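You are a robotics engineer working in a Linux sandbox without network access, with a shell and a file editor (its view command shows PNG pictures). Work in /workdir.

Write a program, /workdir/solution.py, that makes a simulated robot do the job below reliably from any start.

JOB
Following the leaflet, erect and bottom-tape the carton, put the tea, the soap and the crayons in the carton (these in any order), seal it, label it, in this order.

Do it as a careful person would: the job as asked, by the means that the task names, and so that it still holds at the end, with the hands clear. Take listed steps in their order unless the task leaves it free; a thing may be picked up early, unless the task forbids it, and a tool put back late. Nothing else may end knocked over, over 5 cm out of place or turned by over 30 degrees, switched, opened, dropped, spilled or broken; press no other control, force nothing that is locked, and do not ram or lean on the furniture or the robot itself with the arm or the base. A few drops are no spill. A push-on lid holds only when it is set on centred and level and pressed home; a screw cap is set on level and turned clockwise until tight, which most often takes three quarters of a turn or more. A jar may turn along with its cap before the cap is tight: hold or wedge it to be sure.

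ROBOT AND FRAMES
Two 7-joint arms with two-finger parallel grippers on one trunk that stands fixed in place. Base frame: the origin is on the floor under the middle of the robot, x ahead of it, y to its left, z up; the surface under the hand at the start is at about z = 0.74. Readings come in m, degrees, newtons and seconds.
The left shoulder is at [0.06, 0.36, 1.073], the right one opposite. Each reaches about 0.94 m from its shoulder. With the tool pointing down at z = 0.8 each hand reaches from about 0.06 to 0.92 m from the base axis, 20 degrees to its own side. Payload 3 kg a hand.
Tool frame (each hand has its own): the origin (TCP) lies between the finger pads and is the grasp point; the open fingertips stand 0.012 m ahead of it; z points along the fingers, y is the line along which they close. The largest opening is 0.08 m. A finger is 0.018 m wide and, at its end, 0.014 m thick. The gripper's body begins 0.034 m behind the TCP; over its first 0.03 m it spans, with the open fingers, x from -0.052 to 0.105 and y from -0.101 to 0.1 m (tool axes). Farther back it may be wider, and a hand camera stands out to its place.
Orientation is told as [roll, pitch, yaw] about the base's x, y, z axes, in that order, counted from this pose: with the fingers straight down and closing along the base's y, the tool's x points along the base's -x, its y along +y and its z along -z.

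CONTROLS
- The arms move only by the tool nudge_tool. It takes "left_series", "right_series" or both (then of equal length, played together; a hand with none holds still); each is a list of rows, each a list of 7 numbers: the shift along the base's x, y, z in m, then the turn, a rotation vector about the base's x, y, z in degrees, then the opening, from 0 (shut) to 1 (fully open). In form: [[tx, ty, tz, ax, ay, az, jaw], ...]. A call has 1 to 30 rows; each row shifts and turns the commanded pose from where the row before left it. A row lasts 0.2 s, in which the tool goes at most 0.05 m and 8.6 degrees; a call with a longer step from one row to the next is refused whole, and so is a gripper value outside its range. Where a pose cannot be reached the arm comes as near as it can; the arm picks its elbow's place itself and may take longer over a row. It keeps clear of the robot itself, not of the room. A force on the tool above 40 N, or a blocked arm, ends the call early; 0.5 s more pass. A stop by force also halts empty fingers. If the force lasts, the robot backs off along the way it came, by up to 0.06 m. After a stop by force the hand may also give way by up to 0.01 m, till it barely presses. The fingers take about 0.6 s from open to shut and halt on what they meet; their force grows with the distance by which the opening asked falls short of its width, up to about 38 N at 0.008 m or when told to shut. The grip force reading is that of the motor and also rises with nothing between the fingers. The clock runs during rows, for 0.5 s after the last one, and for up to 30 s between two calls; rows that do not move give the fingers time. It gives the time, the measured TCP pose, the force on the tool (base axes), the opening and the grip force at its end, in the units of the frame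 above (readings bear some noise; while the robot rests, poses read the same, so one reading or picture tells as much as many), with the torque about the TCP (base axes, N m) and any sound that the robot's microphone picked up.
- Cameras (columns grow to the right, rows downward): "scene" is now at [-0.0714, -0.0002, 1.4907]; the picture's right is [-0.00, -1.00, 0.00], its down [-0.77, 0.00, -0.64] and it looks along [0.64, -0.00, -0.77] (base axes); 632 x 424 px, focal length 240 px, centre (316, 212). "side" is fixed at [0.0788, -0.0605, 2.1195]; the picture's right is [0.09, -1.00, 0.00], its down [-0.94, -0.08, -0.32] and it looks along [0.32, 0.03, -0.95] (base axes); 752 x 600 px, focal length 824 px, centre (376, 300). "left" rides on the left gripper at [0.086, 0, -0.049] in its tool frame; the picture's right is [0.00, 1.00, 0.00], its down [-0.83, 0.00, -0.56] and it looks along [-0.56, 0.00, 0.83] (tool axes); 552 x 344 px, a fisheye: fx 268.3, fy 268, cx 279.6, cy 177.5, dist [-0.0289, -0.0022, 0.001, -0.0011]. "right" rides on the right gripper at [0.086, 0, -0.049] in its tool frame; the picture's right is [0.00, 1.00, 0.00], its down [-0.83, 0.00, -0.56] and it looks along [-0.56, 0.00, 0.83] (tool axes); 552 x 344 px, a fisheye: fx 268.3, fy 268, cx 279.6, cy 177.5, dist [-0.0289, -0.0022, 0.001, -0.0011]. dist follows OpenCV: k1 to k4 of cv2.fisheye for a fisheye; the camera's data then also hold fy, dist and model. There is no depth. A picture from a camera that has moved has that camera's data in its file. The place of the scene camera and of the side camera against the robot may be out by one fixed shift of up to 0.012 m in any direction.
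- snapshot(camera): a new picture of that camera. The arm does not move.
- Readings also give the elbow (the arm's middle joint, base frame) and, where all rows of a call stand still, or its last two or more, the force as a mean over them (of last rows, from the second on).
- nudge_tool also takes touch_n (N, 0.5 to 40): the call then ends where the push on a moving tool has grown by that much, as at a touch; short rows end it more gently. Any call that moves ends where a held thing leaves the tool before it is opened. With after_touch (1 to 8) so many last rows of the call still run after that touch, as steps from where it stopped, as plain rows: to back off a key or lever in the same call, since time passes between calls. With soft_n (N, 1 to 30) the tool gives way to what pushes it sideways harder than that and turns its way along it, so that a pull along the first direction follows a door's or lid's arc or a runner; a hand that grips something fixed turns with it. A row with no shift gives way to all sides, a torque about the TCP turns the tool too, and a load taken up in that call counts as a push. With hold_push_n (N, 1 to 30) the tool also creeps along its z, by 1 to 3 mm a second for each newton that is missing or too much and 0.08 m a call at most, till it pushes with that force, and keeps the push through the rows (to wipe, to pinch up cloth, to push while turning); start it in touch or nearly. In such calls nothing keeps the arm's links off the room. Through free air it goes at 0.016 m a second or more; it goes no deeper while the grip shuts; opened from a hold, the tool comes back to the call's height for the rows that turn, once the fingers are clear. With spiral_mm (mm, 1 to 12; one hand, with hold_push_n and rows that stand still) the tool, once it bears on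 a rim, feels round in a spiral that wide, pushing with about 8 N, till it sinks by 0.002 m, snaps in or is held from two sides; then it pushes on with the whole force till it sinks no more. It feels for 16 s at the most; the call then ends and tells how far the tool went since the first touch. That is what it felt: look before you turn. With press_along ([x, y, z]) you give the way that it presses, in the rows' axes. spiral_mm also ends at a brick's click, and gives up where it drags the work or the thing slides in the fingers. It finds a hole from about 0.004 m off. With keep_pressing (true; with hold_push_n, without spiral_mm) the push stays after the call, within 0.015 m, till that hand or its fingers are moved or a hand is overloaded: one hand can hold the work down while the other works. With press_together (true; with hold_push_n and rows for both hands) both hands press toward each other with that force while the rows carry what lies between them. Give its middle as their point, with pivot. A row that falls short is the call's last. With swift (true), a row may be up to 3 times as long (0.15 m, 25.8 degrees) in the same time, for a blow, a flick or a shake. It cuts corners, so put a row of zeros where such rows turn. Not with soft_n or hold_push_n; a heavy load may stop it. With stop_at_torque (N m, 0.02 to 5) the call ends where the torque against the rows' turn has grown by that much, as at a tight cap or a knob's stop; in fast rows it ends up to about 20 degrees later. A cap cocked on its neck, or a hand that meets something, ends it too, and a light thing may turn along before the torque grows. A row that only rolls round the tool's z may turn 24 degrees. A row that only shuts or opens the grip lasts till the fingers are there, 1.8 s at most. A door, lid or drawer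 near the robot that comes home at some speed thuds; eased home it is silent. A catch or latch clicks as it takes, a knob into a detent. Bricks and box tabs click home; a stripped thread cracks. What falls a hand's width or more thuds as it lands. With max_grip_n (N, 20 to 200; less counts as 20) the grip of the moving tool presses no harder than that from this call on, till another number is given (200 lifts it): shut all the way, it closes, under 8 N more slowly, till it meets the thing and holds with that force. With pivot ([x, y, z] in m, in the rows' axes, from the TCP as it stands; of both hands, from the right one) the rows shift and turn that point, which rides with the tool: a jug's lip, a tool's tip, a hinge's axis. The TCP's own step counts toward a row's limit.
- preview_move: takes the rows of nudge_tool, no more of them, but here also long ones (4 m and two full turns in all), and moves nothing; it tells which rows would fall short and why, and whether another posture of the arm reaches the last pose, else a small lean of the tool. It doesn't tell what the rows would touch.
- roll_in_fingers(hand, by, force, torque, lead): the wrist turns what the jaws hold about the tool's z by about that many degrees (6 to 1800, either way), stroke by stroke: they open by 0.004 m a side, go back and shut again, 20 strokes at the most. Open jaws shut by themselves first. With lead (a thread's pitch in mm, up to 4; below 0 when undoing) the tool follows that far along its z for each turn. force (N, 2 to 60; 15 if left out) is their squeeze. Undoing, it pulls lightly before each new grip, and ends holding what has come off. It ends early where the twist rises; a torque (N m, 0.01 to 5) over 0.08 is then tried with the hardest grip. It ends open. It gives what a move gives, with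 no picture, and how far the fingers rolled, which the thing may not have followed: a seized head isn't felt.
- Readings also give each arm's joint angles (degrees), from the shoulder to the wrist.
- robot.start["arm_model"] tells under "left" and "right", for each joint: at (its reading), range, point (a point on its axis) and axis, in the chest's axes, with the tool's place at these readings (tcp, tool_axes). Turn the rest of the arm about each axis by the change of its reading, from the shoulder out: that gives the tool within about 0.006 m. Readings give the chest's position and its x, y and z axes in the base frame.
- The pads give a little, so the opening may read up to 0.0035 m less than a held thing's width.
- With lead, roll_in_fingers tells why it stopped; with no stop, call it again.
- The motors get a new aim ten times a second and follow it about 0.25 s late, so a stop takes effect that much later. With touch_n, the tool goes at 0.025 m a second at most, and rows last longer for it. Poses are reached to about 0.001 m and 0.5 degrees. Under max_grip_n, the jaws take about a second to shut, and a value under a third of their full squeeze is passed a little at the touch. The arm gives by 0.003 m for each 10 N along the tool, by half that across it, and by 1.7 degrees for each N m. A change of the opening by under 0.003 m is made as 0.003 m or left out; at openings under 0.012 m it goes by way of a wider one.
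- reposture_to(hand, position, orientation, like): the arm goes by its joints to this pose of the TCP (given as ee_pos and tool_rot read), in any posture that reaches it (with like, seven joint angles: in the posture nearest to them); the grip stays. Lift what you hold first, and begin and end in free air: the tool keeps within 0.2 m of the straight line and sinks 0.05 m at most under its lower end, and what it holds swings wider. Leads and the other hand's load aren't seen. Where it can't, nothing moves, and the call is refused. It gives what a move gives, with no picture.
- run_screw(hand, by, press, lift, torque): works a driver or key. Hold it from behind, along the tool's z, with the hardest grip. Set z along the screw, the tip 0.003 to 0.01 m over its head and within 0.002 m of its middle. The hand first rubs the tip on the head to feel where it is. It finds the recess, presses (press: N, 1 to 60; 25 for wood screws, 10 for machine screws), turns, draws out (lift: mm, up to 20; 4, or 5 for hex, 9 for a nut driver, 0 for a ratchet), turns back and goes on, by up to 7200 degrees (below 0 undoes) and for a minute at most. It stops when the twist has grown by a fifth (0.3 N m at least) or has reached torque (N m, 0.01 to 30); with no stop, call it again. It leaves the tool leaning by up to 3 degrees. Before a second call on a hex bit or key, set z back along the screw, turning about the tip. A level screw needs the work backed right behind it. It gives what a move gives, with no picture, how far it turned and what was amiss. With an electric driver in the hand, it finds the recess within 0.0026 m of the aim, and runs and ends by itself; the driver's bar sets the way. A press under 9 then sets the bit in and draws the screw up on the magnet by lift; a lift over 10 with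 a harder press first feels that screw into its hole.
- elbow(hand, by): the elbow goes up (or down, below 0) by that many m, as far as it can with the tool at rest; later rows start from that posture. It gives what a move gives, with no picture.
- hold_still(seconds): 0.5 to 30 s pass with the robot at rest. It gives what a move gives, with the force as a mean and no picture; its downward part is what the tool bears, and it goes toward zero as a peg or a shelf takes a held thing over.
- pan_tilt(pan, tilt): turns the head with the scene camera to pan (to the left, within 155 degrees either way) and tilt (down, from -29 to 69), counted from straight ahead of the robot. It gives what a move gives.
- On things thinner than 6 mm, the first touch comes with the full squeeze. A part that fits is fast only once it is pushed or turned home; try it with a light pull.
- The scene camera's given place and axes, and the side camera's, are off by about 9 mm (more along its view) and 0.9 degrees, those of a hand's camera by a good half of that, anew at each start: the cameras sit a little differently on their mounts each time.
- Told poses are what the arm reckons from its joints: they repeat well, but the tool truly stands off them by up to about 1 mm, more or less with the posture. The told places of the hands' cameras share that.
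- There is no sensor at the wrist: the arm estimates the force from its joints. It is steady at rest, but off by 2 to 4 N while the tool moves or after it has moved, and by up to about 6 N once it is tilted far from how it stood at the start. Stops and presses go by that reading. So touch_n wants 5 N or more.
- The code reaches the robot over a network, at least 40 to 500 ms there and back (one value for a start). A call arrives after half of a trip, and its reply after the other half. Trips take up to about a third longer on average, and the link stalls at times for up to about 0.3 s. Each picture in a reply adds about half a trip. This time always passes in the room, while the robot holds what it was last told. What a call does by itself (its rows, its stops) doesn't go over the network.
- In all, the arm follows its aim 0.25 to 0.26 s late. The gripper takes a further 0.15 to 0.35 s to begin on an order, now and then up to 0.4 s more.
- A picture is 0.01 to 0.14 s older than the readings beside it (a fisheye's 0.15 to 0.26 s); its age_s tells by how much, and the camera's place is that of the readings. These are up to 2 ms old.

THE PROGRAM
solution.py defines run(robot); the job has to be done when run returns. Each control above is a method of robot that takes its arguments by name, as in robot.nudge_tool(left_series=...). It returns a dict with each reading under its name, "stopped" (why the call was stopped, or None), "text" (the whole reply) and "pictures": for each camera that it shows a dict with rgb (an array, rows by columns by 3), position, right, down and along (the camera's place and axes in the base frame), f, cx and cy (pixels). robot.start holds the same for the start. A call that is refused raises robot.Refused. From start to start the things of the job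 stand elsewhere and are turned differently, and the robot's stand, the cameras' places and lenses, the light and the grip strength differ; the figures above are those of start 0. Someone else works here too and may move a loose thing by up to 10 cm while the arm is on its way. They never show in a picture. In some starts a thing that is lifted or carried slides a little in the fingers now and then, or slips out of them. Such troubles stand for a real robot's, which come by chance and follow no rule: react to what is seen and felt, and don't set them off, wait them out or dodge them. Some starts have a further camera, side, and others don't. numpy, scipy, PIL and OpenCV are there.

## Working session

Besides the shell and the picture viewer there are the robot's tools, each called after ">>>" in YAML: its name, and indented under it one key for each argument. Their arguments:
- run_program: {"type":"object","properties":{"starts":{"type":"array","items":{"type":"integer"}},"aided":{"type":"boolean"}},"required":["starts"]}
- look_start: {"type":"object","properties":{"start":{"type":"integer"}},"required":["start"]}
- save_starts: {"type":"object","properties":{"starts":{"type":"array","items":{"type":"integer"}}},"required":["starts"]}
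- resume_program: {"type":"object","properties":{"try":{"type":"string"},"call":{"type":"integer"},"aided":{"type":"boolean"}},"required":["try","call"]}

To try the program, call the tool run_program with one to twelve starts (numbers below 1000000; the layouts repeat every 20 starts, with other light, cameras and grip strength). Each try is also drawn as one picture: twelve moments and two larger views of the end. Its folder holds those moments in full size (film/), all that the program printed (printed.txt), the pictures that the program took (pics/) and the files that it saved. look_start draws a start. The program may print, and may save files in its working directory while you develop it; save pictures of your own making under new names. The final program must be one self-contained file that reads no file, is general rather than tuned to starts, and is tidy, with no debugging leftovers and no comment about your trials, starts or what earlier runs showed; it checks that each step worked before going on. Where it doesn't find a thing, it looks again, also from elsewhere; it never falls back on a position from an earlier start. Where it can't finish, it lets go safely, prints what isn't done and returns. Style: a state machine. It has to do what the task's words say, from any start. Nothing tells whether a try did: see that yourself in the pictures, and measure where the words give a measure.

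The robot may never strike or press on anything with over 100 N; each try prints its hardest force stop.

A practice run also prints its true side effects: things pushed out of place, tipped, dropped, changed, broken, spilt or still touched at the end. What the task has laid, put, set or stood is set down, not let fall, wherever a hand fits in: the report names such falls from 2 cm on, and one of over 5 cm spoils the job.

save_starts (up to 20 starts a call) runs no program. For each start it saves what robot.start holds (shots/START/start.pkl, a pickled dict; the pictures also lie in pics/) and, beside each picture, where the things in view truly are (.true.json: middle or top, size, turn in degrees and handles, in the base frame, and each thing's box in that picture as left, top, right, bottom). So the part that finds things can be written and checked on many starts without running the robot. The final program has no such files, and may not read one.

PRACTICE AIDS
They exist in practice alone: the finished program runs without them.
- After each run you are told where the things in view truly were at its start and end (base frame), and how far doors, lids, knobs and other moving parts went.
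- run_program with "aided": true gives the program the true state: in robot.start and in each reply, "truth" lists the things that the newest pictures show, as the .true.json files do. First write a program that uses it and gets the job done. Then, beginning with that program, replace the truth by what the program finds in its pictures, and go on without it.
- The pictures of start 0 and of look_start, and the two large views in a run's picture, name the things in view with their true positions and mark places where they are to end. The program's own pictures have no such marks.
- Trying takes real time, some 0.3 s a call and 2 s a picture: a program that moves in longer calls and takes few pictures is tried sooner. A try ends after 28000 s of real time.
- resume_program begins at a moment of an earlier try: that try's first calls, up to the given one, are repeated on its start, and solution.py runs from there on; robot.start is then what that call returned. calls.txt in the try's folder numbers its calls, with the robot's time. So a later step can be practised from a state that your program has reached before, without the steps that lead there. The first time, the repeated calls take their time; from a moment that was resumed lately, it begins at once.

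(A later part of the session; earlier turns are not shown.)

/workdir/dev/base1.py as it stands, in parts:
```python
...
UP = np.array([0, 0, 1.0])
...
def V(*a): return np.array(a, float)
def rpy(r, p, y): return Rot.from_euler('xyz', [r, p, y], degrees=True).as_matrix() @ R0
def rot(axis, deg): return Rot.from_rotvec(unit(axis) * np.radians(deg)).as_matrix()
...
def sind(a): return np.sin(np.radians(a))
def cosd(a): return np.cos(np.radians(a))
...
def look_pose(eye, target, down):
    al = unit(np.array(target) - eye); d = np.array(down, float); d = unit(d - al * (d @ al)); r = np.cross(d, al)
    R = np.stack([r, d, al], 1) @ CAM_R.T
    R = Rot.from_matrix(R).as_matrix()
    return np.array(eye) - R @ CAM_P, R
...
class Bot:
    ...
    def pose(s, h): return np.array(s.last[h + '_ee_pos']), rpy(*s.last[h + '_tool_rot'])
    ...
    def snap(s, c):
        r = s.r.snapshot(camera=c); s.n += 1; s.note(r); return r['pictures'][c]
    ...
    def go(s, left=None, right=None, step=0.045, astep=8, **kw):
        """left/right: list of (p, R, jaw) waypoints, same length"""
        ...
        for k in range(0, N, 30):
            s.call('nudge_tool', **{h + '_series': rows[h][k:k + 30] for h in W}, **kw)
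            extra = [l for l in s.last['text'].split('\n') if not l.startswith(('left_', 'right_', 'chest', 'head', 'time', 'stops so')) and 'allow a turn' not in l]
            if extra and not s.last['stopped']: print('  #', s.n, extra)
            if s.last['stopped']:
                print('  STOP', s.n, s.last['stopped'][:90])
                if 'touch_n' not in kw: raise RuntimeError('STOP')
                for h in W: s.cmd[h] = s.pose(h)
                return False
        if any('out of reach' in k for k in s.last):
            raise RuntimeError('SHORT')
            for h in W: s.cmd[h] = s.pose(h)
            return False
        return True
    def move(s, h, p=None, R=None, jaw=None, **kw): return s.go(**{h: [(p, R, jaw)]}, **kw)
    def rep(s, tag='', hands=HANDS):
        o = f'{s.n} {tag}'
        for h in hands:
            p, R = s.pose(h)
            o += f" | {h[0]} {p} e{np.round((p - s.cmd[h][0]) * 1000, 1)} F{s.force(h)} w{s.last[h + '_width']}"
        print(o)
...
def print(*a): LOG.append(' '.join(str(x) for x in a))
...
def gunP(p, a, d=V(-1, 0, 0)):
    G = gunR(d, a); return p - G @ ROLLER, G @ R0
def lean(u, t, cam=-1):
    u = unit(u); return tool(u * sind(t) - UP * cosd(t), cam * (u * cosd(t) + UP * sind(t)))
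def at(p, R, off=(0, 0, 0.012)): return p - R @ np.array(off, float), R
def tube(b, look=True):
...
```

View /tmp/a.png

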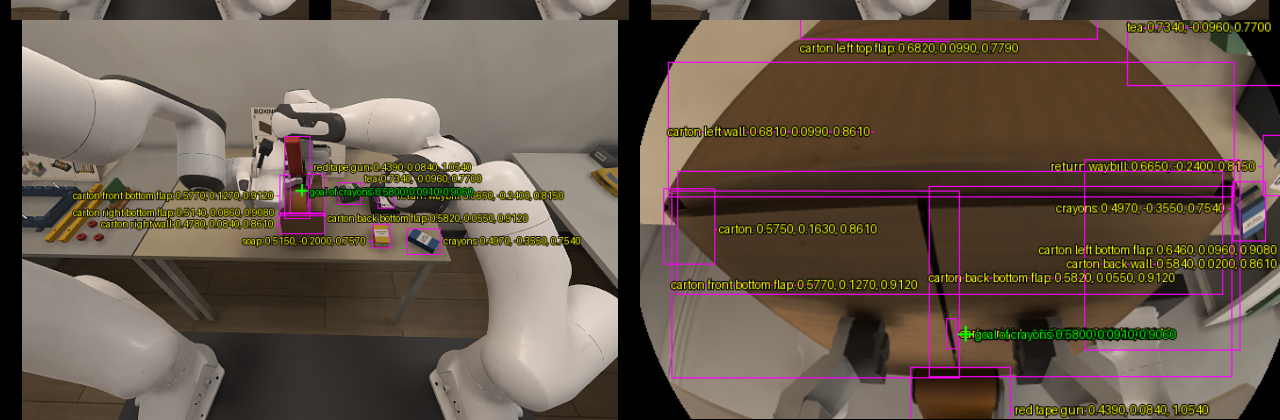

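```bash
cd /workdir/dev; cat > e23.py <<'EOF'
def main(b):
    c = V(0.547, 0.09, 0.74); A = rot(UP, 3.1) @ X; N = np.cross(UP, A)
    b.move('right', b.cmd['right'][0] - UP * 0.005)
    Q = lambda x, z, a=100: gunP(c + x * A + z * UP, a, -A)
    x0, z0 = 0.109, 0.183
    b.move('left', *Q(-x0, 0.125), step=0.003); b.rep()
    for z in (0.14, 0.16, 0.175):
        b.move('left', *Q(-x0, z), step=0.005); b.rep(z)
    b.go(left=[Q(-x0 + 0.008 - 0.008 * cosd(a), z0 - 0.008 + 0.008 * sind(a)) for a in (30, 60, 90)], step=0.005); b.rep()
    for x in (-0.08, -0.04):
        b.move('left', *Q(x, z0), step=0.005); b.rep(x)
    c, xc, th = tube(b)
    RH = lean(N, 70, 1); P = lambda y, z: at(c + y * N + z * UP, RH, (-0.008, 0, 0.012))
    p = b.cmd['right'][0]
    b.go(right=[(p + UP * 0.06 + A * 0.03,), (c - 0.3 * N + 0.3 * UP + 0.1 * A, None, 0.0), (None, rpy(0, 0, 90)), (c - 0.3 * N + 0.3 * UP, rpy(0, 0, 0)), (None, RH)]); b.snap('right')
    b.go(right=[P(-0.056, 0.21), P(-0.056, 0.19)]); tube(b); b.move('right', *P(-0.056, 0.166), step=0.005); b.rep(); b.snap('right')
    for x, a in ((0.0, 80), (0.05, 55), (0.1, 30)):
        b.go(left=[Q(x - 0.02, z0, a + 10), Q(x, z0, a)], step=0.008); b.rep(x)
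    c2, xc, th = tube(b); c = c + A * ((c2 - c) @ A)
    b.go(left=[Q(x0 - 0.008 + 0.008 * sind(a), z0 - 0.008 + 0.008 * cosd(a), 30) for a in (0, 30, 60, 90)], step=0.005); b.rep()
    for z in (0.16, 0.14, 0.125):
        b.move('left', *Q(x0, z, 30), step=0.005); b.rep(z)
    tube(b); b.snap('right')
    for a, dx in ((40, 0), (50, 0.002), (60, 0.006), (70, 0.009), (80, 0.012)):
        b.move('left', *Q(x0 + dx, 0.125, a), step=0.005); b.rep(a)
    b.snap('right')
    b.move('left', *Q(x0 + 0.05, 0.125, 80), step=0.005); b.rep(); b.snap('right'); tube(b)
EOF
cat base1.py e23.py > ../solution.py
```

```text
(no output)
```

>>> resume_program:
  try: "033_start10"
  call: 113
  aided: true

```text
start 10: the program ran to its end; ended at 212 s after 14 calls; force stops 1, the hardest at 48 N; side effects: return gun is still touched; return box back bottom is still touched; picture: runs/034_start10/film.png
truly, at the start (base frame, m): tea middle [0.734, -0.096, 0.77], turned 19.0 degrees; carton inside top [0.594, 0.245, 0.813], turned -88.0 degrees; soap middle [0.515, -0.2, 0.757], turned -90.0 degrees; crayons middle [0.497, -0.355, 0.754], turned -38.0 degrees; return waybill middle [0.665, -0.24, 0.815], turned -90.0 degrees; carton left bottom flap middle [0.555, 0.274, 0.748], turned to 0.0 degrees (shut 90.0, open 0.0); carton front bottom flap middle [0.552, 0.244, 0.742], turned to 0.0 degrees (shut 90.0, open 0.0); carton left wall middle [0.637, 0.277, 0.748], turned to 2.0 degrees (shut 90.0, open 0.0); carton back bottom flap middle [0.557, 0.104, 0.751], turned to 0.0 degrees (shut 90.0, open 0.0); label feeder middle [0.691, -0.24, 0.777], turned -90.0 degrees; carton right bottom flap middle [0.562, 0.074, 0.744], turned to -0.0 degrees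 (shut 90.0, open 0.0); red tape gun middle [0.634, 0.454, 0.769], turned 10.0 degrees; carton back wall middle [0.644, 0.107, 0.751], turned to 178.0 degrees (shut 90.0, open 0.0); carton left top flap middle [0.72, 0.28, 0.748], turned to 0.0 degrees (shut 90.0, open 0.0); carton front top flap middle [0.725, 0.25, 0.742], turned to 0.0 degrees (shut 90.0, open 0.0); carton right wall middle [0.645, 0.077, 0.744], turned to 2.0 degrees (shut 90.0, open 0.0)
truly, at the end (base frame, m): carton middle [0.622, 0.281, 0.861], turned 175.0 degrees; tea middle [0.734, -0.096, 0.77], turned 19.0 degrees; carton inside top [0.615, 0.209, 0.905], turned 175.0 degrees; soap middle [0.515, -0.2, 0.757], turned -90.0 degrees; crayons middle [0.497, -0.355, 0.754], turned -38.0 degrees; return waybill middle [0.665, -0.24, 0.815], turned -90.0 degrees; carton back bottom flap middle [0.608, 0.172, 0.922], turned to 73.3 degrees (shut 90.0, open 0.0); red tape gun middle [0.429, 0.088, 1.052], turned 23.0 degrees; carton front bottom flap middle [0.619, 0.252, 0.933], turned to 52.4 degrees (shut 90.0, open 0.0); carton left bottom flap middle [0.679, 0.204, 0.909], turned to 88.1 degrees (shut 90.0, open 0.0); carton right bottom flap middle [0.547, 0.215, 0.908], turned to 89.0 degrees (shut 90.0, open 0.0); carton back wall middle [0.605, 0.138, 0.861], turned to 91.7 degrees (shut 90.0, open 0.0); carton left wall middle [0.715, 0.2, 0.861], turned to 88.3 degrees (shut 90.0, open 0.0); carton right wall middle [0.512, 0.219, 0.861], turned to 88.3 degrees (shut 90.0, open 0.0); carton back top flap middle [0.604, 0.132, 0.775], turned to -9.7 degrees (shut 90.0, open 0.0); carton front top flap middle [0.622, 0.276, 0.775], turned to 8.5 degrees (shut 90.0, open 0.0)
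truly, parts that move: carton left bottom flap turns from 90 (shut) to 0 (open) degrees: 0 at the start, 0 to 90.1 on the way, 88.1 at the end; carton front bottom flap turns from 90 (shut) to 0 (open) degrees: 0 at the start, 0 to 90.3 on the way, 52.4 at the end; carton left wall turns from 90 (shut) to 0 (open) degrees: 2 at the start, 2 to 88.6 on the way, 88.3 at the end; carton back bottom flap turns from 90 (shut) to 0 (open) degrees: 0 at the start, 0 to 90.4 on the way, 73.3 at the end; carton right bottom flap turns from 90 (shut) to 0 (open) degrees: -0 at the start, -0 to 90 on the way, 89 at the end; carton back wall turns from 90 (shut) to 0 (open) degrees: 178 at the start, 91.4 to 178 on the way, 91.7 at the end; carton left top flap turns from 90 (shut) to 0 (open) degrees: 0 at the start, -1.2 to 0 on the way, -0.6 at the end; carton front top flap turns from 90 (shut) to 0 (open) degrees: 0 at the start, 0 to 8.5 on the way, 8.5 at the end
```

```bash
cd /workdir; bash L; bash M 3 0.9 right
```

```text
/workdir/runs/034_start10
2  | l [0.3707 0.0769 1.0331] e[-0.5 -0.6  0.2] F[-0.1  0.5 -4.2] w0.0218 | r [0.6183 0.0944 0.9276] e[0.  0.9 4.7] F[-1.8  1.6 20.5] w0.0432
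3 0.14 | l [0.3706 0.0771 1.0478] e[-0.6 -0.4 -0.1] F[ 0.  -1.8 -4.9] w0.0218 | r [0.6184 0.0943 0.9276] e[0.1 0.8 4.7] F[-2.1  1.8 21.1] w0.0432
4 0.16 | l [0.3708 0.0773 1.0676] e[-0.4 -0.2 -0.3] F[-0.4 -2.5 -5.2] w0.0218 | r [0.619  0.0944 0.9277] e[0.7 0.9 4.8] F[-1.4  1.  20.9] w0.0432
5 0.175 | l [0.3715 0.0771 1.084 ] e[ 0.3 -0.4  1.1] F[ 0.5  0.4 -5.1] w0.0218 | r [0.6185 0.0945 0.9276] e[0.2 1.  4.7] F[-2.8  0.8 21.1] w0.0432
  # 6 ['heard: rip']
6  | l [0.379  0.0778 1.0913] e[-0.2 -0.1  0.4] F[-1.  -0.5 -2.5] w0.0218 | r [0.6185 0.0945 0.9275] e[0.2 1.  4.6] F[-2.8  1.1 20.9] w0.0432
7 -0.08 | l [0.3972 0.0774 1.0965] e[-3.  -1.6  5.6] F[-9.3 -1.3 12.4] w0.0231 | r [0.6185 0.0944 0.9275] e[0.2 0.9 4.6] F[-1.2  1.7 19.6] w0.0432
8 -0.04 | l [0.4355 0.0801 1.0979] e[-4.6 -1.1  7. ] F[-15.8   2.4  18.7] w0.0274 | r [0.6187 0.0933 0.9274] e[ 0.4 -0.2  4.5] F[-0.9 -0.9 20. ] w0.0432
   tube [0.5478 0.0893 0.861 ] yaw -177.2 th 88.4  bb=90 fb=90 lb=90 rb=90
  # 11 ['right hand out of reach, approached as far as the arm can: row 2 (row 2: the arm is stretched; short by 0.017 m and 0.0 degrees)', 'heard: rip']
  STOP 14 stopped in row 4 (right hand): the force on the tool passed its limit at 48 N (the reading
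Traceback (most recent call last):
  File "solution.py", line 140, in run
    try: main(Bot(robot))
         ~~~~^^^^^^^^^^^^
  File "solution.py", line 180, in main
    b.go(right=[P(-0.056, 0.21), P(-0.056, 0.19)]); tube(b); b.move('right', *P(-0.056, 0.166), step=0.005); b.rep(); b.snap('right')
    ~~~~^^^^^^^^^^^^^^^^^^^^^^^^^^^^^^^^^^^^^^^^^^
  File "solution.py", line 118, in go
    if 'touch_n' not in kw: raise RuntimeError('STOP')
                            ^^^^^^^^^^^^^^^^^^^^^^^^^^
RuntimeError: STOP
```

View /tmp/a.png

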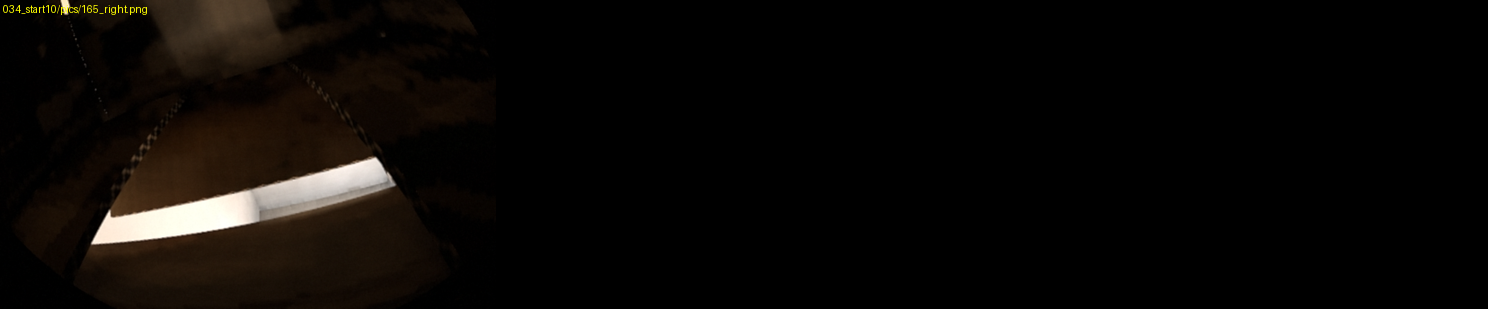

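```bash
cd /workdir/dev; python3 - <<'EOF'
s=open('base1.py').read()
s=s.replace("""                return False
        if any('out of reach' in k for k in s.last):
            raise RuntimeError('SHORT')
            for h in W: s.cmd[h] = s.pose(h)
            return False
""","""                return False
            if any('out of reach' in k for k in s.last): raise RuntimeError('SHORT')
""")
open('base1.py','w').write(s)
EOF
cat > e24.py <<'EOF'
def main(b):
    c = V(0.547, 0.09, 0.74); A = rot(UP, 3.1) @ X; N = np.cross(UP, A)
    b.snap('right')
    p = b.cmd['right'][0]
    b.go(right=[(p + UP * 0.06,), (c - 0.25 * N + 0.3 * UP + 0.05 * A, None, 1.0), (None, rpy(0, 0, 90))]); b.rep()
    b.move('right', *look_pose(c - 0.17 * N - 0.09 * A + 0.26 * UP, c - 0.08 * A + 0.18 * UP, UP)); b.snap('right'); tube(b); print(b.T['red tape gun'])
    b.move('right', *look_pose(c - 0.17 * N - 0.2 * A + 0.26 * UP, c - 0.1 * A + 0.16 * UP, UP)); b.snap('right')
    b.move('left', b.cmd['left'][0] + UP * 0.02, step=0.004); b.rep(); b.snap('right')
    b.move('left', b.cmd['left'][0] + UP * 0.03, step=0.004); b.rep(); b.snap('right'); tube(b)
EOF
cat base1.py e24.py > ../solution.py
```

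```text
(no output)
```

>>> resume_program:
  try: "034_start10"
  call: 121
  aided: true

```text
start 10: the program ran to its end; ended at 218 s after 14 calls; force stops 0; side effects: return gun is still touched; picture: runs/035_start10/film.png
truly, at the start (base frame, m): tea middle [0.734, -0.096, 0.77], turned 19.0 degrees; carton inside top [0.594, 0.245, 0.813], turned -88.0 degrees; soap middle [0.515, -0.2, 0.757], turned -90.0 degrees; crayons middle [0.497, -0.355, 0.754], turned -38.0 degrees; return waybill middle [0.665, -0.24, 0.815], turned -90.0 degrees; carton left bottom flap middle [0.555, 0.274, 0.748], turned to 0.0 degrees (shut 90.0, open 0.0); carton front bottom flap middle [0.552, 0.244, 0.742], turned to 0.0 degrees (shut 90.0, open 0.0); carton left wall middle [0.637, 0.277, 0.748], turned to 2.0 degrees (shut 90.0, open 0.0); carton back bottom flap middle [0.557, 0.104, 0.751], turned to 0.0 degrees (shut 90.0, open 0.0); label feeder middle [0.691, -0.24, 0.777], turned -90.0 degrees; carton right bottom flap middle [0.562, 0.074, 0.744], turned to -0.0 degrees (shut 90.0, open 0.0); red tape gun middle [0.634, 0.454, 0.769], turned 10.0 degrees; carton back wall middle [0.644, 0.107, 0.751], turned to 178.0 degrees (shut 90.0, open 0.0); carton left top flap middle [0.72, 0.28, 0.748], turned to 0.0 degrees (shut 90.0, open 0.0); carton front top flap middle [0.725, 0.25, 0.742], turned to 0.0 degrees (shut 90.0, open 0.0); carton right wall middle [0.645, 0.077, 0.744], turned to 2.0 degrees (shut 90.0, open 0.0)
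truly, at the end (base frame, m): carton middle [0.672, 0.167, 0.861], turned -176.0 degrees; tea middle [0.734, -0.096, 0.77], turned 19.0 degrees; carton inside top [0.677, 0.095, 0.906], turned -176.0 degrees; soap middle [0.515, -0.2, 0.757], turned -90.0 degrees; crayons middle [0.497, -0.355, 0.754], turned -38.0 degrees; return waybill middle [0.665, -0.24, 0.815], turned -90.0 degrees; red tape gun middle [0.429, 0.082, 1.102], turned -7.0 degrees; carton right wall middle [0.573, 0.088, 0.861], turned to 88.7 degrees (shut 90.0, open 0.0); carton right bottom flap middle [0.609, 0.09, 0.91], turned to 87.9 degrees (shut 90.0, open 0.0); carton back bottom flap middle [0.677, 0.051, 0.934], turned to 52.4 degrees (shut 90.0, open 0.0); carton right top flap middle [0.574, 0.088, 0.779], turned to 0.3 degrees (shut 90.0, open 0.0); carton back wall middle [0.678, 0.023, 0.861], turned to 91.3 degrees (shut 90.0, open 0.0); carton front bottom flap middle [0.674, 0.138, 0.934], turned to 52.6 degrees (shut 90.0, open 0.0); carton back top flap middle [0.678, 0.024, 0.775], turned to 1.5 degrees (shut 90.0, open 0.0); carton left bottom flap middle [0.741, 0.1, 0.91], turned to 87.9 degrees (shut 90.0, open 0.0); carton left wall middle [0.777, 0.102, 0.861], turned to 88.7 degrees (shut 90.0, open 0.0)
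truly, parts that move: carton left bottom flap turns from 90 (shut) to 0 (open) degrees: 0 at the start, 0 to 90.1 on the way, 87.9 at the end; carton front bottom flap turns from 90 (shut) to 0 (open) degrees: 0 at the start, 0 to 90.3 on the way, 52.6 at the end; carton left wall turns from 90 (shut) to 0 (open) degrees: 2 at the start, 2 to 88.7 on the way, 88.7 at the end; carton back bottom flap turns from 90 (shut) to 0 (open) degrees: 0 at the start, 0 to 90.4 on the way, 52.4 at the end; carton right bottom flap turns from 90 (shut) to 0 (open) degrees: -0 at the start, -0 to 90 on the way, 87.9 at the end; carton back wall turns from 90 (shut) to 0 (open) degrees: 178 at the start, 91.3 to 178 on the way, 91.3 at the end; carton left top flap turns from 90 (shut) to 0 (open) degrees: 0 at the start, -1.2 to 0 on the way, -1.2 at the end; carton front top flap turns from 90 (shut) to 0 (open) degrees: 0 at the start, 0 to 0 on the way, 0 at the end
```

```bash
cd /workdir; bash L; bash M 3 1 right
```

```text
/workdir/runs/035_start10
  # 2 ['heard: rip']
2  | l [0.44   0.0805 1.0907] e[ 4.6  0.3 -7.1] F[ 0.4  0.2 -4.2] w0.0218 | r [ 0.6094 -0.1573  1.0292] e[ -1.   -0.4 -10.8] F[ 1.3  0.3 -0.5] w0.0799
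   tube [0.6749 0.0943 0.861 ] yaw -176.1 th 88.7  bb=52 fb=53 lb=88 rb=88
{'name': 'red tape gun', 'centre': [0.428, 0.082, 1.051], 'size': [0.307, 0.125, 0.058], 'yaw': -7.0, 'tilt': 92, 'foot_top_z': [0.889, 1.214], 'handles': [[0.429, 0.085, 1.146]]}
9  | l [0.4401 0.0812 1.1105] e[ 4.7  1.  -7.3] F[ 1.6 -0.5 -5.5] w0.0218 | r [ 0.4012 -0.0032  0.9876] e[ -0.8  -0.5 -11.1] F[2.1 0.8 1. ] w0.0799
11  | l [0.4403 0.0803 1.1414] e[ 4.9  0.1 -6.4] F[ 1.9 -0.4 -5.5] w0.0218 | r [ 0.4012 -0.0032  0.9876] e[ -0.8  -0.5 -11.1] F[2.  0.8 1. ] w0.0799
   tube [0.6749 0.0943 0.861 ] yaw -176.1 th 88.7  bb=52 fb=53 lb=88 rb=88
```

View /tmp/a.png

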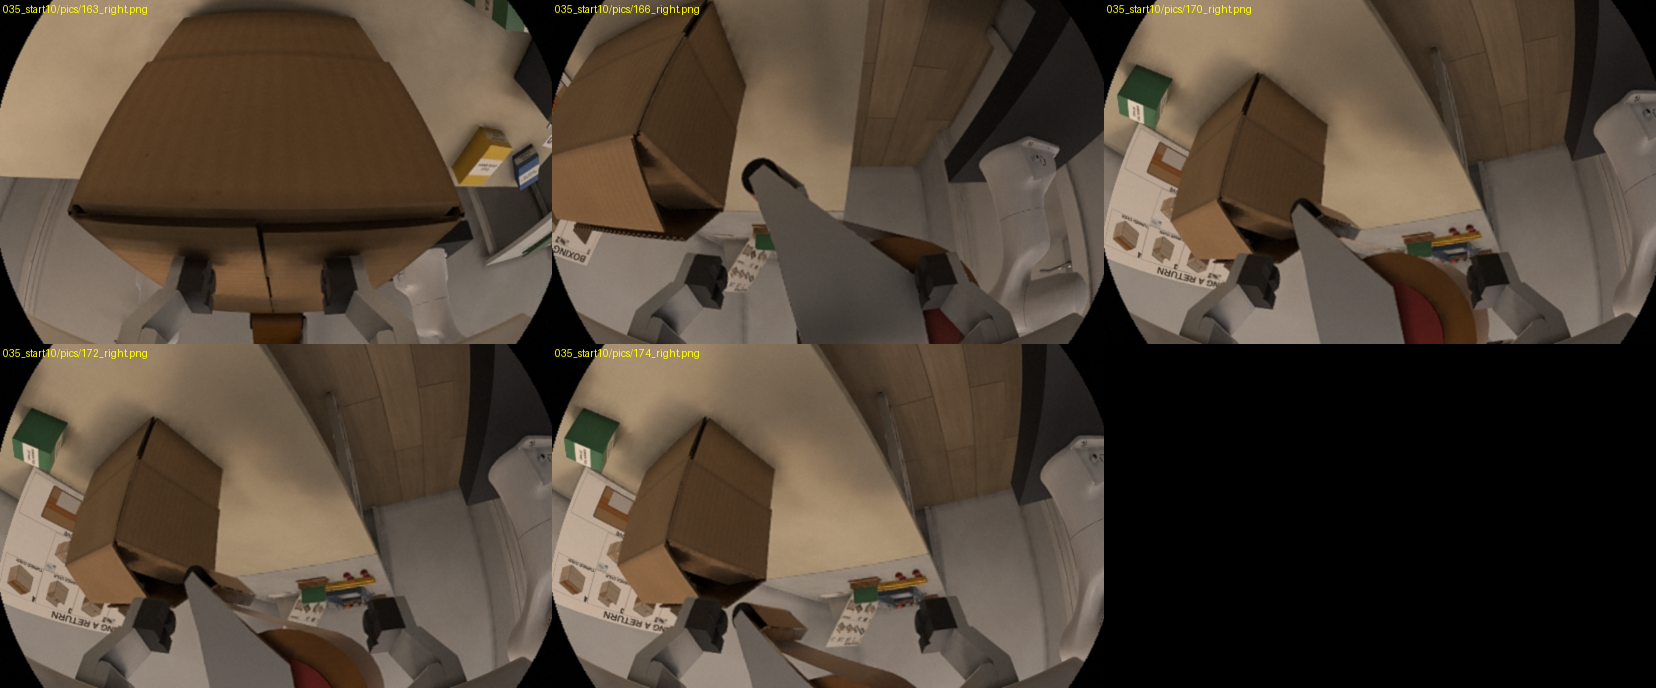

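```bash
cd /workdir/dev; cat > e25.py <<'EOF'
def main(b):
    c = V(0.547, 0.09, 0.74); A = rot(UP, 3.1) @ X; N = np.cross(UP, A)
    b.cmd['right'] = (b.cmd['right'][0] - UP * 0.0054, b.cmd['right'][1])
    b.move('right', b.cmd['right'][0] - UP * 0.007)
    Q = lambda x, z, a=125: gunP(c + x * A + z * UP, a, -A)
    b.move('left', *Q(-0.125, 0.125)); b.rep(); print(b.last['left_joint angles'])
    for x in (0.114, 0.11, 0.106, 0.102):
        b.move('left', *Q(-x, 0.125), step=0.003); b.rep(x)
    for x, z in ((0.102, 0.14), (0.102, 0.155), (0.104, 0.167), (0.11, 0.176), (0.108, 0.186), (0.1, 0.191), (0.092, 0.189), (0.088, 0.182)):
        b.move('left', *Q(-x, z, np.interp(z, (0.14, 0.19), (125, 105)) if x > 0.1 else 105), step=0.005); b.rep((x, z))
    for x in (-0.07, -0.04):
        b.move('left', *Q(x, 0.182, 105), step=0.005); b.rep(x)
    tube(b); print(b.T['red tape gun'])
    p = b.cmd['right'][0]
    b.go(right=[(p + UP * 0.06,), (c - 0.25 * N + 0.3 * UP + 0.05 * A, None, 1.0), (None, rpy(0, 0, 90))]); b.rep()
    b.move('right', *look_pose(c - 0.15 * N - 0.18 * A + 0.26 * UP, c - 0.08 * A + 0.16 * UP, UP)); b.snap('right'); tube(b)
EOF
cat base1.py e25.py > ../solution.py
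```

```text
(no output)
```

>>> resume_program:
  try: "033_start10"
  call: 113
  aided: true

```text
start 10: the program ran to its end; ended at 222 s after 23 calls; force stops 0; side effects: return gun is still touched; picture: runs/036_start10/film.png
truly, at the start (base frame, m): tea middle [0.734, -0.096, 0.77], turned 19.0 degrees; carton inside top [0.594, 0.245, 0.813], turned -88.0 degrees; soap middle [0.515, -0.2, 0.757], turned -90.0 degrees; crayons middle [0.497, -0.355, 0.754], turned -38.0 degrees; return waybill middle [0.665, -0.24, 0.815], turned -90.0 degrees; carton left bottom flap middle [0.555, 0.274, 0.748], turned to 0.0 degrees (shut 90.0, open 0.0); carton front bottom flap middle [0.552, 0.244, 0.742], turned to 0.0 degrees (shut 90.0, open 0.0); carton left wall middle [0.637, 0.277, 0.748], turned to 2.0 degrees (shut 90.0, open 0.0); carton back bottom flap middle [0.557, 0.104, 0.751], turned to 0.0 degrees (shut 90.0, open 0.0); label feeder middle [0.691, -0.24, 0.777], turned -90.0 degrees; carton right bottom flap middle [0.562, 0.074, 0.744], turned to -0.0 degrees (shut 90.0, open 0.0); red tape gun middle [0.634, 0.454, 0.769], turned 10.0 degrees; carton back wall middle [0.644, 0.107, 0.751], turned to 178.0 degrees (shut 90.0, open 0.0); carton left top flap middle [0.72, 0.28, 0.748], turned to 0.0 degrees (shut 90.0, open 0.0); carton front top flap middle [0.725, 0.25, 0.742], turned to 0.0 degrees (shut 90.0, open 0.0); carton right wall middle [0.645, 0.077, 0.744], turned to 2.0 degrees (shut 90.0, open 0.0)
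truly, at the end (base frame, m): carton middle [0.545, 0.163, 0.861], turned -177.0 degrees; tea middle [0.734, -0.096, 0.77], turned 19.0 degrees; carton inside top [0.549, 0.091, 0.906], turned -177.0 degrees; soap middle [0.515, -0.2, 0.757], turned -90.0 degrees; crayons middle [0.497, -0.355, 0.754], turned -38.0 degrees; return waybill middle [0.665, -0.24, 0.815], turned -90.0 degrees; red tape gun middle [0.42, 0.081, 1.047], turned 2.0 degrees; carton right bottom flap middle [0.481, 0.086, 0.908], turned to 90.0 degrees (shut 90.0, open 0.0); carton right wall middle [0.445, 0.085, 0.861], turned to 88.4 degrees (shut 90.0, open 0.0); carton back bottom flap middle [0.547, 0.055, 0.912], turned to 90.3 degrees (shut 90.0, open 0.0); carton back wall middle [0.549, 0.019, 0.861], turned to 91.6 degrees (shut 90.0, open 0.0); carton front bottom flap middle [0.547, 0.127, 0.912], turned to 90.3 degrees (shut 90.0, open 0.0); carton left bottom flap middle [0.613, 0.095, 0.908], turned to 90.0 degrees (shut 90.0, open 0.0); carton right top flap middle [0.446, 0.085, 0.779], turned to 0.3 degrees (shut 90.0, open 0.0); carton back top flap middle [0.549, 0.02, 0.775], turned to 1.3 degrees (shut 90.0, open 0.0); carton left wall middle [0.649, 0.096, 0.861], turned to 88.4 degrees (shut 90.0, open 0.0)
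truly, parts that move: carton left bottom flap turns from 90 (shut) to 0 (open) degrees: 0 at the start, 0 to 90 on the way, 90 at the end; carton front bottom flap turns from 90 (shut) to 0 (open) degrees: 0 at the start, 0 to 90.3 on the way, 90.3 at the end; carton left wall turns from 90 (shut) to 0 (open) degrees: 2 at the start, 2 to 88.4 on the way, 88.4 at the end; carton back bottom flap turns from 90 (shut) to 0 (open) degrees: 0 at the start, 0 to 90.3 on the way, 90.3 at the end; carton right bottom flap turns from 90 (shut) to 0 (open) degrees: -0 at the start, -0 to 90 on the way, 90 at the end; carton back wall turns from 90 (shut) to 0 (open) degrees: 178 at the start, 91.6 to 178 on the way, 91.6 at the end; carton left top flap turns from 90 (shut) to 0 (open) degrees: 0 at the start, -1.2 to 0 on the way, -1.2 at the end; carton front top flap turns from 90 (shut) to 0 (open) degrees: 0 at the start, 0 to 0 on the way, 0 at the end
```

```bash
cd /workdir; bash L; bash M 1 1.5 right
```

```text
/workdir/runs/036_start10
2  | l [0.2911 0.0724 0.9891] e[ 0.4 -0.7  0.3] F[ 1.  -0.5 -4.3] w0.0218 | r [0.6181 0.0943 0.9274] e[-0.2  0.8 11.9] F[-2.9  0.8 23.4] w0.0432
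[65.1, -21.7, -44.5, 173.7, 109.8, 67.4, -20.0]
3 0.114 | l [0.3014 0.0733 0.9892] e[-0.3 -0.4  0.4] F[ 0.5  0.  -3.7] w0.0218 | r [0.6181 0.0943 0.9274] e[-0.2  0.8 11.9] F[-3.2  1.3 23.4] w0.0432
4 0.11 | l [0.3051 0.0735 0.9889] e[-0.6 -0.4  0.1] F[-1.3 -1.  -4.6] w0.0218 | r [0.6183 0.0943 0.9274] e[ 0.   0.8 11.9] F[-1.9  1.2 23.5] w0.0432
5 0.106 | l [0.3078 0.0733 0.9887] e[-1.9 -0.8 -0.1] F[-4.5 -0.2 -3.2] w0.0218 | r [0.6192 0.0943 0.9276] e[ 0.9  0.8 12.1] F[-0.2  1.4 22.6] w0.0432
6 0.102 | l [0.3109 0.0737 0.9881] e[-2.8 -0.7 -0.7] F[-6.7 -0.6 -3.9] w0.0221 | r [0.6197 0.0941 0.9276] e[ 1.4  0.6 12.1] F[ 1.1  1.6 22.5] w0.0432
  # 7 ['heard: rip']
7 (0.102, 0.14) | l [0.3117 0.0737 1.0029] e[-2.  -0.7 -0.9] F[-4.3 -0.1 -4.5] w0.0221 | r [0.6201 0.0935 0.9276] e[ 1.8  0.  12.1] F[ 1.7  0.1 22.7] w0.0432
  # 8 ['heard: rip']
8 (0.102, 0.155) | l [0.3254 0.0746 1.0311] e[-1.9 -0.5 -0.8] F[-3.3 -0.8 -5.1] w0.0221 | r [0.62   0.0936 0.9276] e[ 1.7  0.1 12.1] F[ 1.9 -0.1 22.1] w0.0432
  # 9 ['heard: rip']
9 (0.104, 0.167) | l [0.3363 0.0749 1.0533] e[-0.9 -0.7  0. ] F[-2.9 -0.4 -5.1] w0.0221 | r [0.6197 0.0936 0.9275] e[ 1.4  0.1 12. ] F[ 0.9  0.2 22.3] w0.0432
10 (0.11, 0.176) | l [0.3397 0.0753 1.0692] e[-0.9 -0.5  0.5] F[ 1.3  0.1 -5.4] w0.0218 | r [0.6185 0.0941 0.9275] e[ 0.2  0.6 12. ] F[-2.8 -1.1 23.4] w0.0432
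11 (0.108, 0.186) | l [0.3535 0.0759 1.0852] e[ 0.1 -0.6  0.1] F[-0.3  0.2 -5.3] w0.0218 | r [0.6185 0.0942 0.9275] e[ 0.2  0.7 12. ] F[-2.5 -0.6 23.2] w0.0432
12 (0.1, 0.191) | l [0.3658 0.0762 1.0923] e[-0.1 -1.  -0.1] F[ 0.1  0.1 -4.7] w0.0218 | r [0.6186 0.0942 0.9275] e[ 0.3  0.7 12. ] F[-2.4 -0.8 23.1] w0.0432
13 (0.092, 0.189) | l [0.3733 0.0763 1.0908] e[-0.6 -1.3  0.4] F[ 0.3  0.7 -3.9] w0.0218 | r [0.6186 0.0942 0.9275] e[ 0.3  0.7 12. ] F[-2.4 -0.1 23.1] w0.0432
  # 14 ['heard: rip']
14 (0.088, 0.182) | l [0.3779 0.0764 1.0863] e[ 0.  -1.4  2.9] F[0.  0.3 5.9] w0.0218 | r [0.6185 0.0943 0.9275] e[ 0.2  0.8 12. ] F[-2.2 -0.2 22.9] w0.0432
  # 15 ['heard: rip']
15 -0.07 | l [0.3957 0.0774 1.0863] e[-0.1 -1.4  2.9] F[-1.2  0.2  5.3] w0.0218 | r [0.6185 0.0943 0.9275] e[ 0.2  0.8 12. ] F[-1.9  0.  22.8] w0.0436
  # 16 ['heard: rip']
16 -0.04 | l [0.4257 0.0783 1.0865] e[-0.1 -2.1  3.1] F[0.2 0.2 3.6] w0.0218 | r [0.6185 0.0942 0.9275] e[ 0.2  0.7 12. ] F[-1.8  0.4 22.6] w0.0436
   tube [0.5475 0.0903 0.861 ] yaw -177.2 th 88.4  bb=90 fb=90 lb=90 rb=90
{'name': 'red tape gun', 'centre': [0.418, 0.081, 1.047], 'size': [0.307, 0.125, 0.058], 'yaw': 2.0, 'tilt': 90, 'foot_top_z': [0.882, 1.212], 'handles': [[0.409, 0.081, 1.142]]}
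19  | l [0.4272 0.0788 1.0863] e[ 1.4 -1.6  2.9] F[ 2.2 -0.5  3.1] w0.0218 | r [ 0.6097 -0.1572  1.0397] e[-0.7 -0.3 -0.3] F[0.4 0.1 0.5] w0.0799
   tube [0.5471 0.09   0.861 ] yaw -176.9 th 88.4  bb=90 fb=90 lb=90 rb=90
```

View /tmp/a.png

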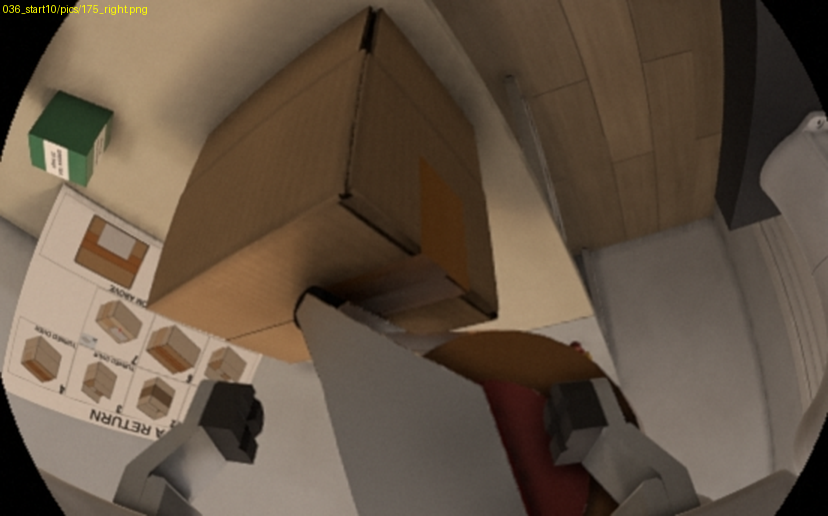

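```bash
cd /workdir/dev; cat > e26.py <<'EOF'
def main(b):
    c = V(0.547, 0.09, 0.74); A = rot(UP, 3.1) @ X; N = np.cross(UP, A)
    b.cmd['left'] = (b.cmd['left'][0] - V(0.001, -0.001, 0.0029), b.cmd['left'][1])
    Q = lambda x, z, a: gunP(c + x * A + z * UP, a, -A)
    RH = lean(N, 20); P = lambda z: at(c - 0.06 * A - 0.045 * N + z * UP, RH, (0.008, 0, 0.012))
    b.go(right=[(c - 0.25 * N + 0.27 * UP - 0.05 * A, RH, 0.3)])
    for x, a in ((0.0, 90), (0.05, 70), (0.092, 55)):
        b.go(left=[Q(x - 0.02, 0.182, a + 8), Q(x, 0.182, a)], step=0.008); b.rep(x, ['left'])
    b.go(right=[P(0.22), P(0.19)]); b.move('right', *P(0.166), step=0.005); b.rep(); b.snap('right'); tube(b)
    for x, z in ((0.1, 0.186), (0.109, 0.185), (0.113, 0.176), (0.111, 0.168), (0.103, 0.164), (0.103, 0.145), (0.103, 0.125)):
        b.move('left', *Q(x, z, np.interp(z, (0.17, 0.186), (25, 50))), step=0.005); b.rep((x, z))
    print(b.last['left_joint angles']); tube(b)
    b.move('left', *Q(0.12, 0.125, 25), step=0.005); b.rep()
    b.move('left', *Q(0.15, 0.13, 35), step=0.005); b.rep()
    b.go(right=[P(0.22), (c - 0.2 * N + 0.26 * UP,), look_pose(c - 0.17 * N + 0.19 * A + 0.26 * UP, c + 0.1 * A + 0.16 * UP, UP) + (1,)]); b.snap('right'); tube(b)
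EOF
cat base1.py e26.py > ../solution.py
```

```text
(no output)
```

>>> resume_program:
  try: "036_start10"
  call: 133
  aided: true

```text
start 10: the program ran to its end; ended at 246 s after 13 calls; force stops 0; side effects: return box back bottom is still touched; return gun is still touched; picture: runs/037_start10/film.png
truly, at the start (base frame, m): tea middle [0.734, -0.096, 0.77], turned 19.0 degrees; carton inside top [0.594, 0.245, 0.813], turned -88.0 degrees; soap middle [0.515, -0.2, 0.757], turned -90.0 degrees; crayons middle [0.497, -0.355, 0.754], turned -38.0 degrees; return waybill middle [0.665, -0.24, 0.815], turned -90.0 degrees; carton left bottom flap middle [0.555, 0.274, 0.748], turned to 0.0 degrees (shut 90.0, open 0.0); carton front bottom flap middle [0.552, 0.244, 0.742], turned to 0.0 degrees (shut 90.0, open 0.0); carton left wall middle [0.637, 0.277, 0.748], turned to 2.0 degrees (shut 90.0, open 0.0); carton back bottom flap middle [0.557, 0.104, 0.751], turned to 0.0 degrees (shut 90.0, open 0.0); label feeder middle [0.691, -0.24, 0.777], turned -90.0 degrees; carton right bottom flap middle [0.562, 0.074, 0.744], turned to -0.0 degrees (shut 90.0, open 0.0); red tape gun middle [0.634, 0.454, 0.769], turned 10.0 degrees; carton back wall middle [0.644, 0.107, 0.751], turned to 178.0 degrees (shut 90.0, open 0.0); carton left top flap middle [0.72, 0.28, 0.748], turned to 0.0 degrees (shut 90.0, open 0.0); carton front top flap middle [0.725, 0.25, 0.742], turned to 0.0 degrees (shut 90.0, open 0.0); carton right wall middle [0.645, 0.077, 0.744], turned to 2.0 degrees (shut 90.0, open 0.0)
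truly, at the end (base frame, m): carton middle [0.543, 0.163, 0.861], turned -176.0 degrees; tea middle [0.734, -0.096, 0.77], turned 19.0 degrees; carton inside top [0.548, 0.092, 0.906], turned -176.0 degrees; soap middle [0.515, -0.2, 0.757], turned -90.0 degrees; crayons middle [0.497, -0.355, 0.754], turned -38.0 degrees; return waybill middle [0.665, -0.24, 0.815], turned -90.0 degrees; carton right bottom flap middle [0.48, 0.087, 0.908], turned to 90.0 degrees (shut 90.0, open 0.0); carton back bottom flap middle [0.546, 0.055, 0.912], turned to 90.3 degrees (shut 90.0, open 0.0); red tape gun middle [0.758, 0.101, 1.028], turned -177.0 degrees; carton right wall middle [0.444, 0.085, 0.861], turned to 88.4 degrees (shut 90.0, open 0.0); carton back wall middle [0.549, 0.02, 0.861], turned to 91.6 degrees (shut 90.0, open 0.0); carton front bottom flap middle [0.546, 0.128, 0.912], turned to 90.3 degrees (shut 90.0, open 0.0); carton left bottom flap middle [0.612, 0.097, 0.908], turned to 90.0 degrees (shut 90.0, open 0.0); carton right top flap middle [0.445, 0.085, 0.779], turned to 0.3 degrees (shut 90.0, open 0.0); carton back top flap middle [0.549, 0.02, 0.775], turned to 1.2 degrees (shut 90.0, open 0.0); carton left wall middle [0.648, 0.098, 0.861], turned to 88.4 degrees (shut 90.0, open 0.0)
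truly, parts that move: carton left bottom flap turns from 90 (shut) to 0 (open) degrees: 0 at the start, 0 to 90 on the way, 90 at the end; carton front bottom flap turns from 90 (shut) to 0 (open) degrees: 0 at the start, 0 to 90.3 on the way, 90.3 at the end; carton left wall turns from 90 (shut) to 0 (open) degrees: 2 at the start, 2 to 88.4 on the way, 88.4 at the end; carton back bottom flap turns from 90 (shut) to 0 (open) degrees: 0 at the start, 0 to 90.3 on the way, 90.3 at the end; carton right bottom flap turns from 90 (shut) to 0 (open) degrees: -0 at the start, -0 to 90 on the way, 90 at the end; carton back wall turns from 90 (shut) to 0 (open) degrees: 178 at the start, 91.6 to 178 on the way, 91.6 at the end; carton left top flap turns from 90 (shut) to 0 (open) degrees: 0 at the start, -1.2 to 0 on the way, -1.2 at the end; carton front top flap turns from 90 (shut) to 0 (open) degrees: 0 at the start, 0 to 0 on the way, 0 at the end
```

```bash
cd /workdir; bash L; bash M 2 1.4 right
```

```text
/workdir/runs/037_start10
  # 2 ['heard: rip, rip']
2 0.0 | l [0.5107 0.0838 1.1029] e[ 0.5 -1.2  3.9] F[0.1 0.  9.8] w0.0218
  # 3 ['heard: rip, rip, rip']
3 0.05 | l [0.6231 0.0901 1.1025] e[ 0.3 -1.   1.5] F[ 0.5 -2.1  1.1] w0.0218
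  # 4 ['heard: rip']
4 0.092 | l [0.7114 0.0952 1.0878] e[ 1.3 -0.6 -0.4] F[ 1.4 -1.  -2.4] w0.0218
6  | l [0.711  0.0953 1.088 ] e[ 0.9 -0.5 -0.2] F[ 1.1 -0.6 -2.5] w0.0218 | r [0.4902 0.0454 0.9278] e[0.9 0.2 7.8] F[ 0.6  1.4 16.2] w0.0241
   tube [0.5474 0.09   0.861 ] yaw -176.9 th 88.4  bb=90 fb=90 lb=90 rb=90
10 (0.1, 0.186) | l [0.7325 0.0961 1.0849] e[ 0.2 -0.9 -0.5] F[ 0.5 -0.3 -4.4] w0.0218 | r [0.4902 0.0453 0.9278] e[0.9 0.1 7.8] F[ 0.1  1.1 16.7] w0.0241
11 (0.109, 0.185) | l [0.7462 0.0966 1.0822] e[ 0.6 -1.2  0.2] F[ 1.   0.1 -4.9] w0.0218 | r [0.4903 0.0452 0.9278] e[ 1.  -0.   7.8] F[-0.3  0.6 17. ] w0.0241
12 (0.113, 0.176) | l [0.7859 0.0988 1.0464] e[ 0.9 -1.1 -0.1] F[ 1.7  0.6 -4. ] w0.0218 | r [0.4903 0.0451 0.9278] e[ 1.  -0.1  7.8] F[-0.2  0.5 17. ] w0.0241
  # 13 ['left hand out of reach, approached as far as the arm can: row 6 (row 6: joint 7 at its end (1 is at the shoulder); short by 0.007 m and 2.0 degrees)', 'heard: rip']
Traceback (most recent call last):
  File "solution.py", line 137, in run
    try: main(Bot(robot))
         ~~~~^^^^^^^^^^^^
  File "solution.py", line 172, in main
    b.move('left', *Q(x, z, np.interp(z, (0.17, 0.186), (25, 50))), step=0.005); b.rep((x, z))
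    ~~~~~~^^^^^^^^^^^^^^^^^^^^^^^^^^^^^^^^^^^^^^^^^^^^^^^^^^^^^^^^^^^^^^^^^^^^^
  File "solution.py", line 123, in move
    def move(s, h, p=None, R=None, jaw=None, **kw): return s.go(**{h: [(p, R, jaw)]}, **kw)
                                                           ~~~~^^^^^^^^^^^^^^^^^^^^^^^^^^^^
  File "solution.py", line 121, in go
    if any('out of reach' in k for k in s.last): raise RuntimeError('SHORT')
                                                 ^^^^^^^^^^^^^^^^^^^^^^^^^^^
RuntimeError: SHORT
```

View /tmp/a.png

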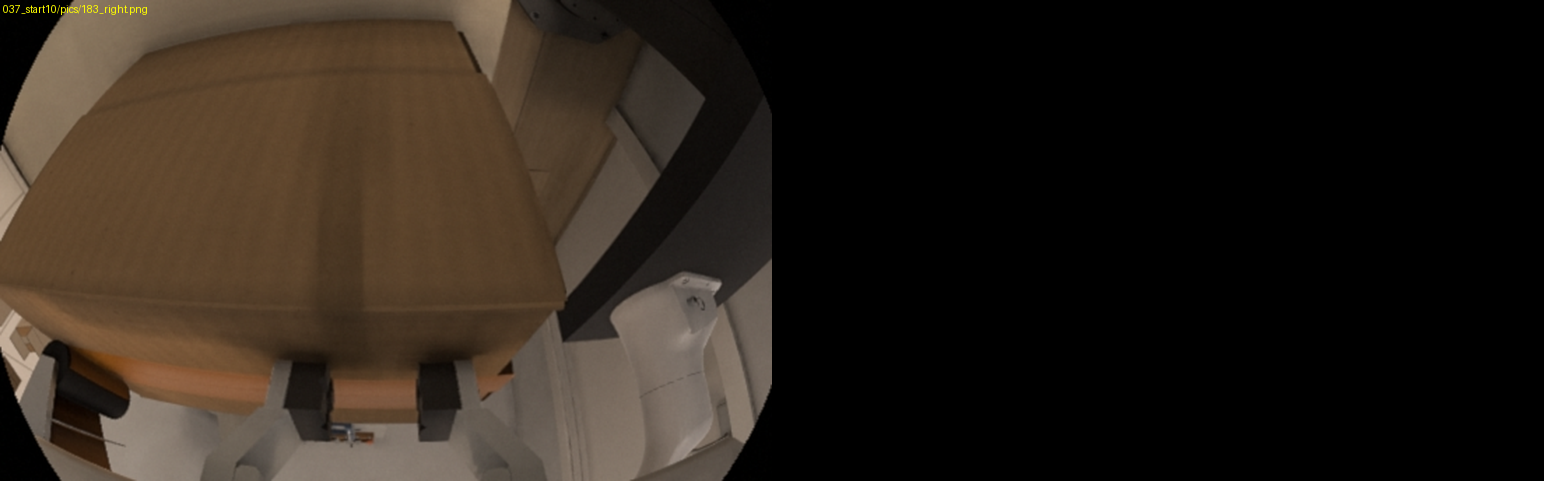

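```bash
cd /workdir/dev; cat > e27.py <<'EOF'
def main(b):
    c = V(0.547, 0.09, 0.74); A = rot(UP, 3.1) @ X; N = np.cross(UP, A)
    Q = lambda x, z, a: gunP(c + x * A + z * UP, a, -A)
    for x, z in ((0.111, 0.168), (0.103, 0.164), (0.103, 0.145), (0.103, 0.125)):
        b.move('left', *Q(x, z, 34), step=0.005); b.rep((x, z))
    print(b.last['left_joint angles']); tube(b); print(b.T['red tape gun'])
    for x, a in ((0.103, 40), (0.104, 46), (0.106, 52), (0.109, 58), (0.112, 64), (0.115, 70)):
        b.move('left', *Q(x, 0.125, a), step=0.005); b.rep(a)
    b.move('left', *Q(0.15, 0.125, 70), step=0.005); b.rep()
    b.go(right=[(b.cmd['right'][0] + UP * 0.04,), (c - 0.2 * N + 0.26 * UP,), look_pose(c - 0.17 * N + 0.19 * A + 0.24 * UP, c + 0.11 * A + 0.15 * UP, UP) + (1,)]); b.snap('right'); tube(b)
    b.move('left', *Q(0.15, 0.22, 70), step=0.01); b.rep(); b.snap('right')
EOF
cat base1.py e27.py > ../solution.py
```

```text
(no output)
```

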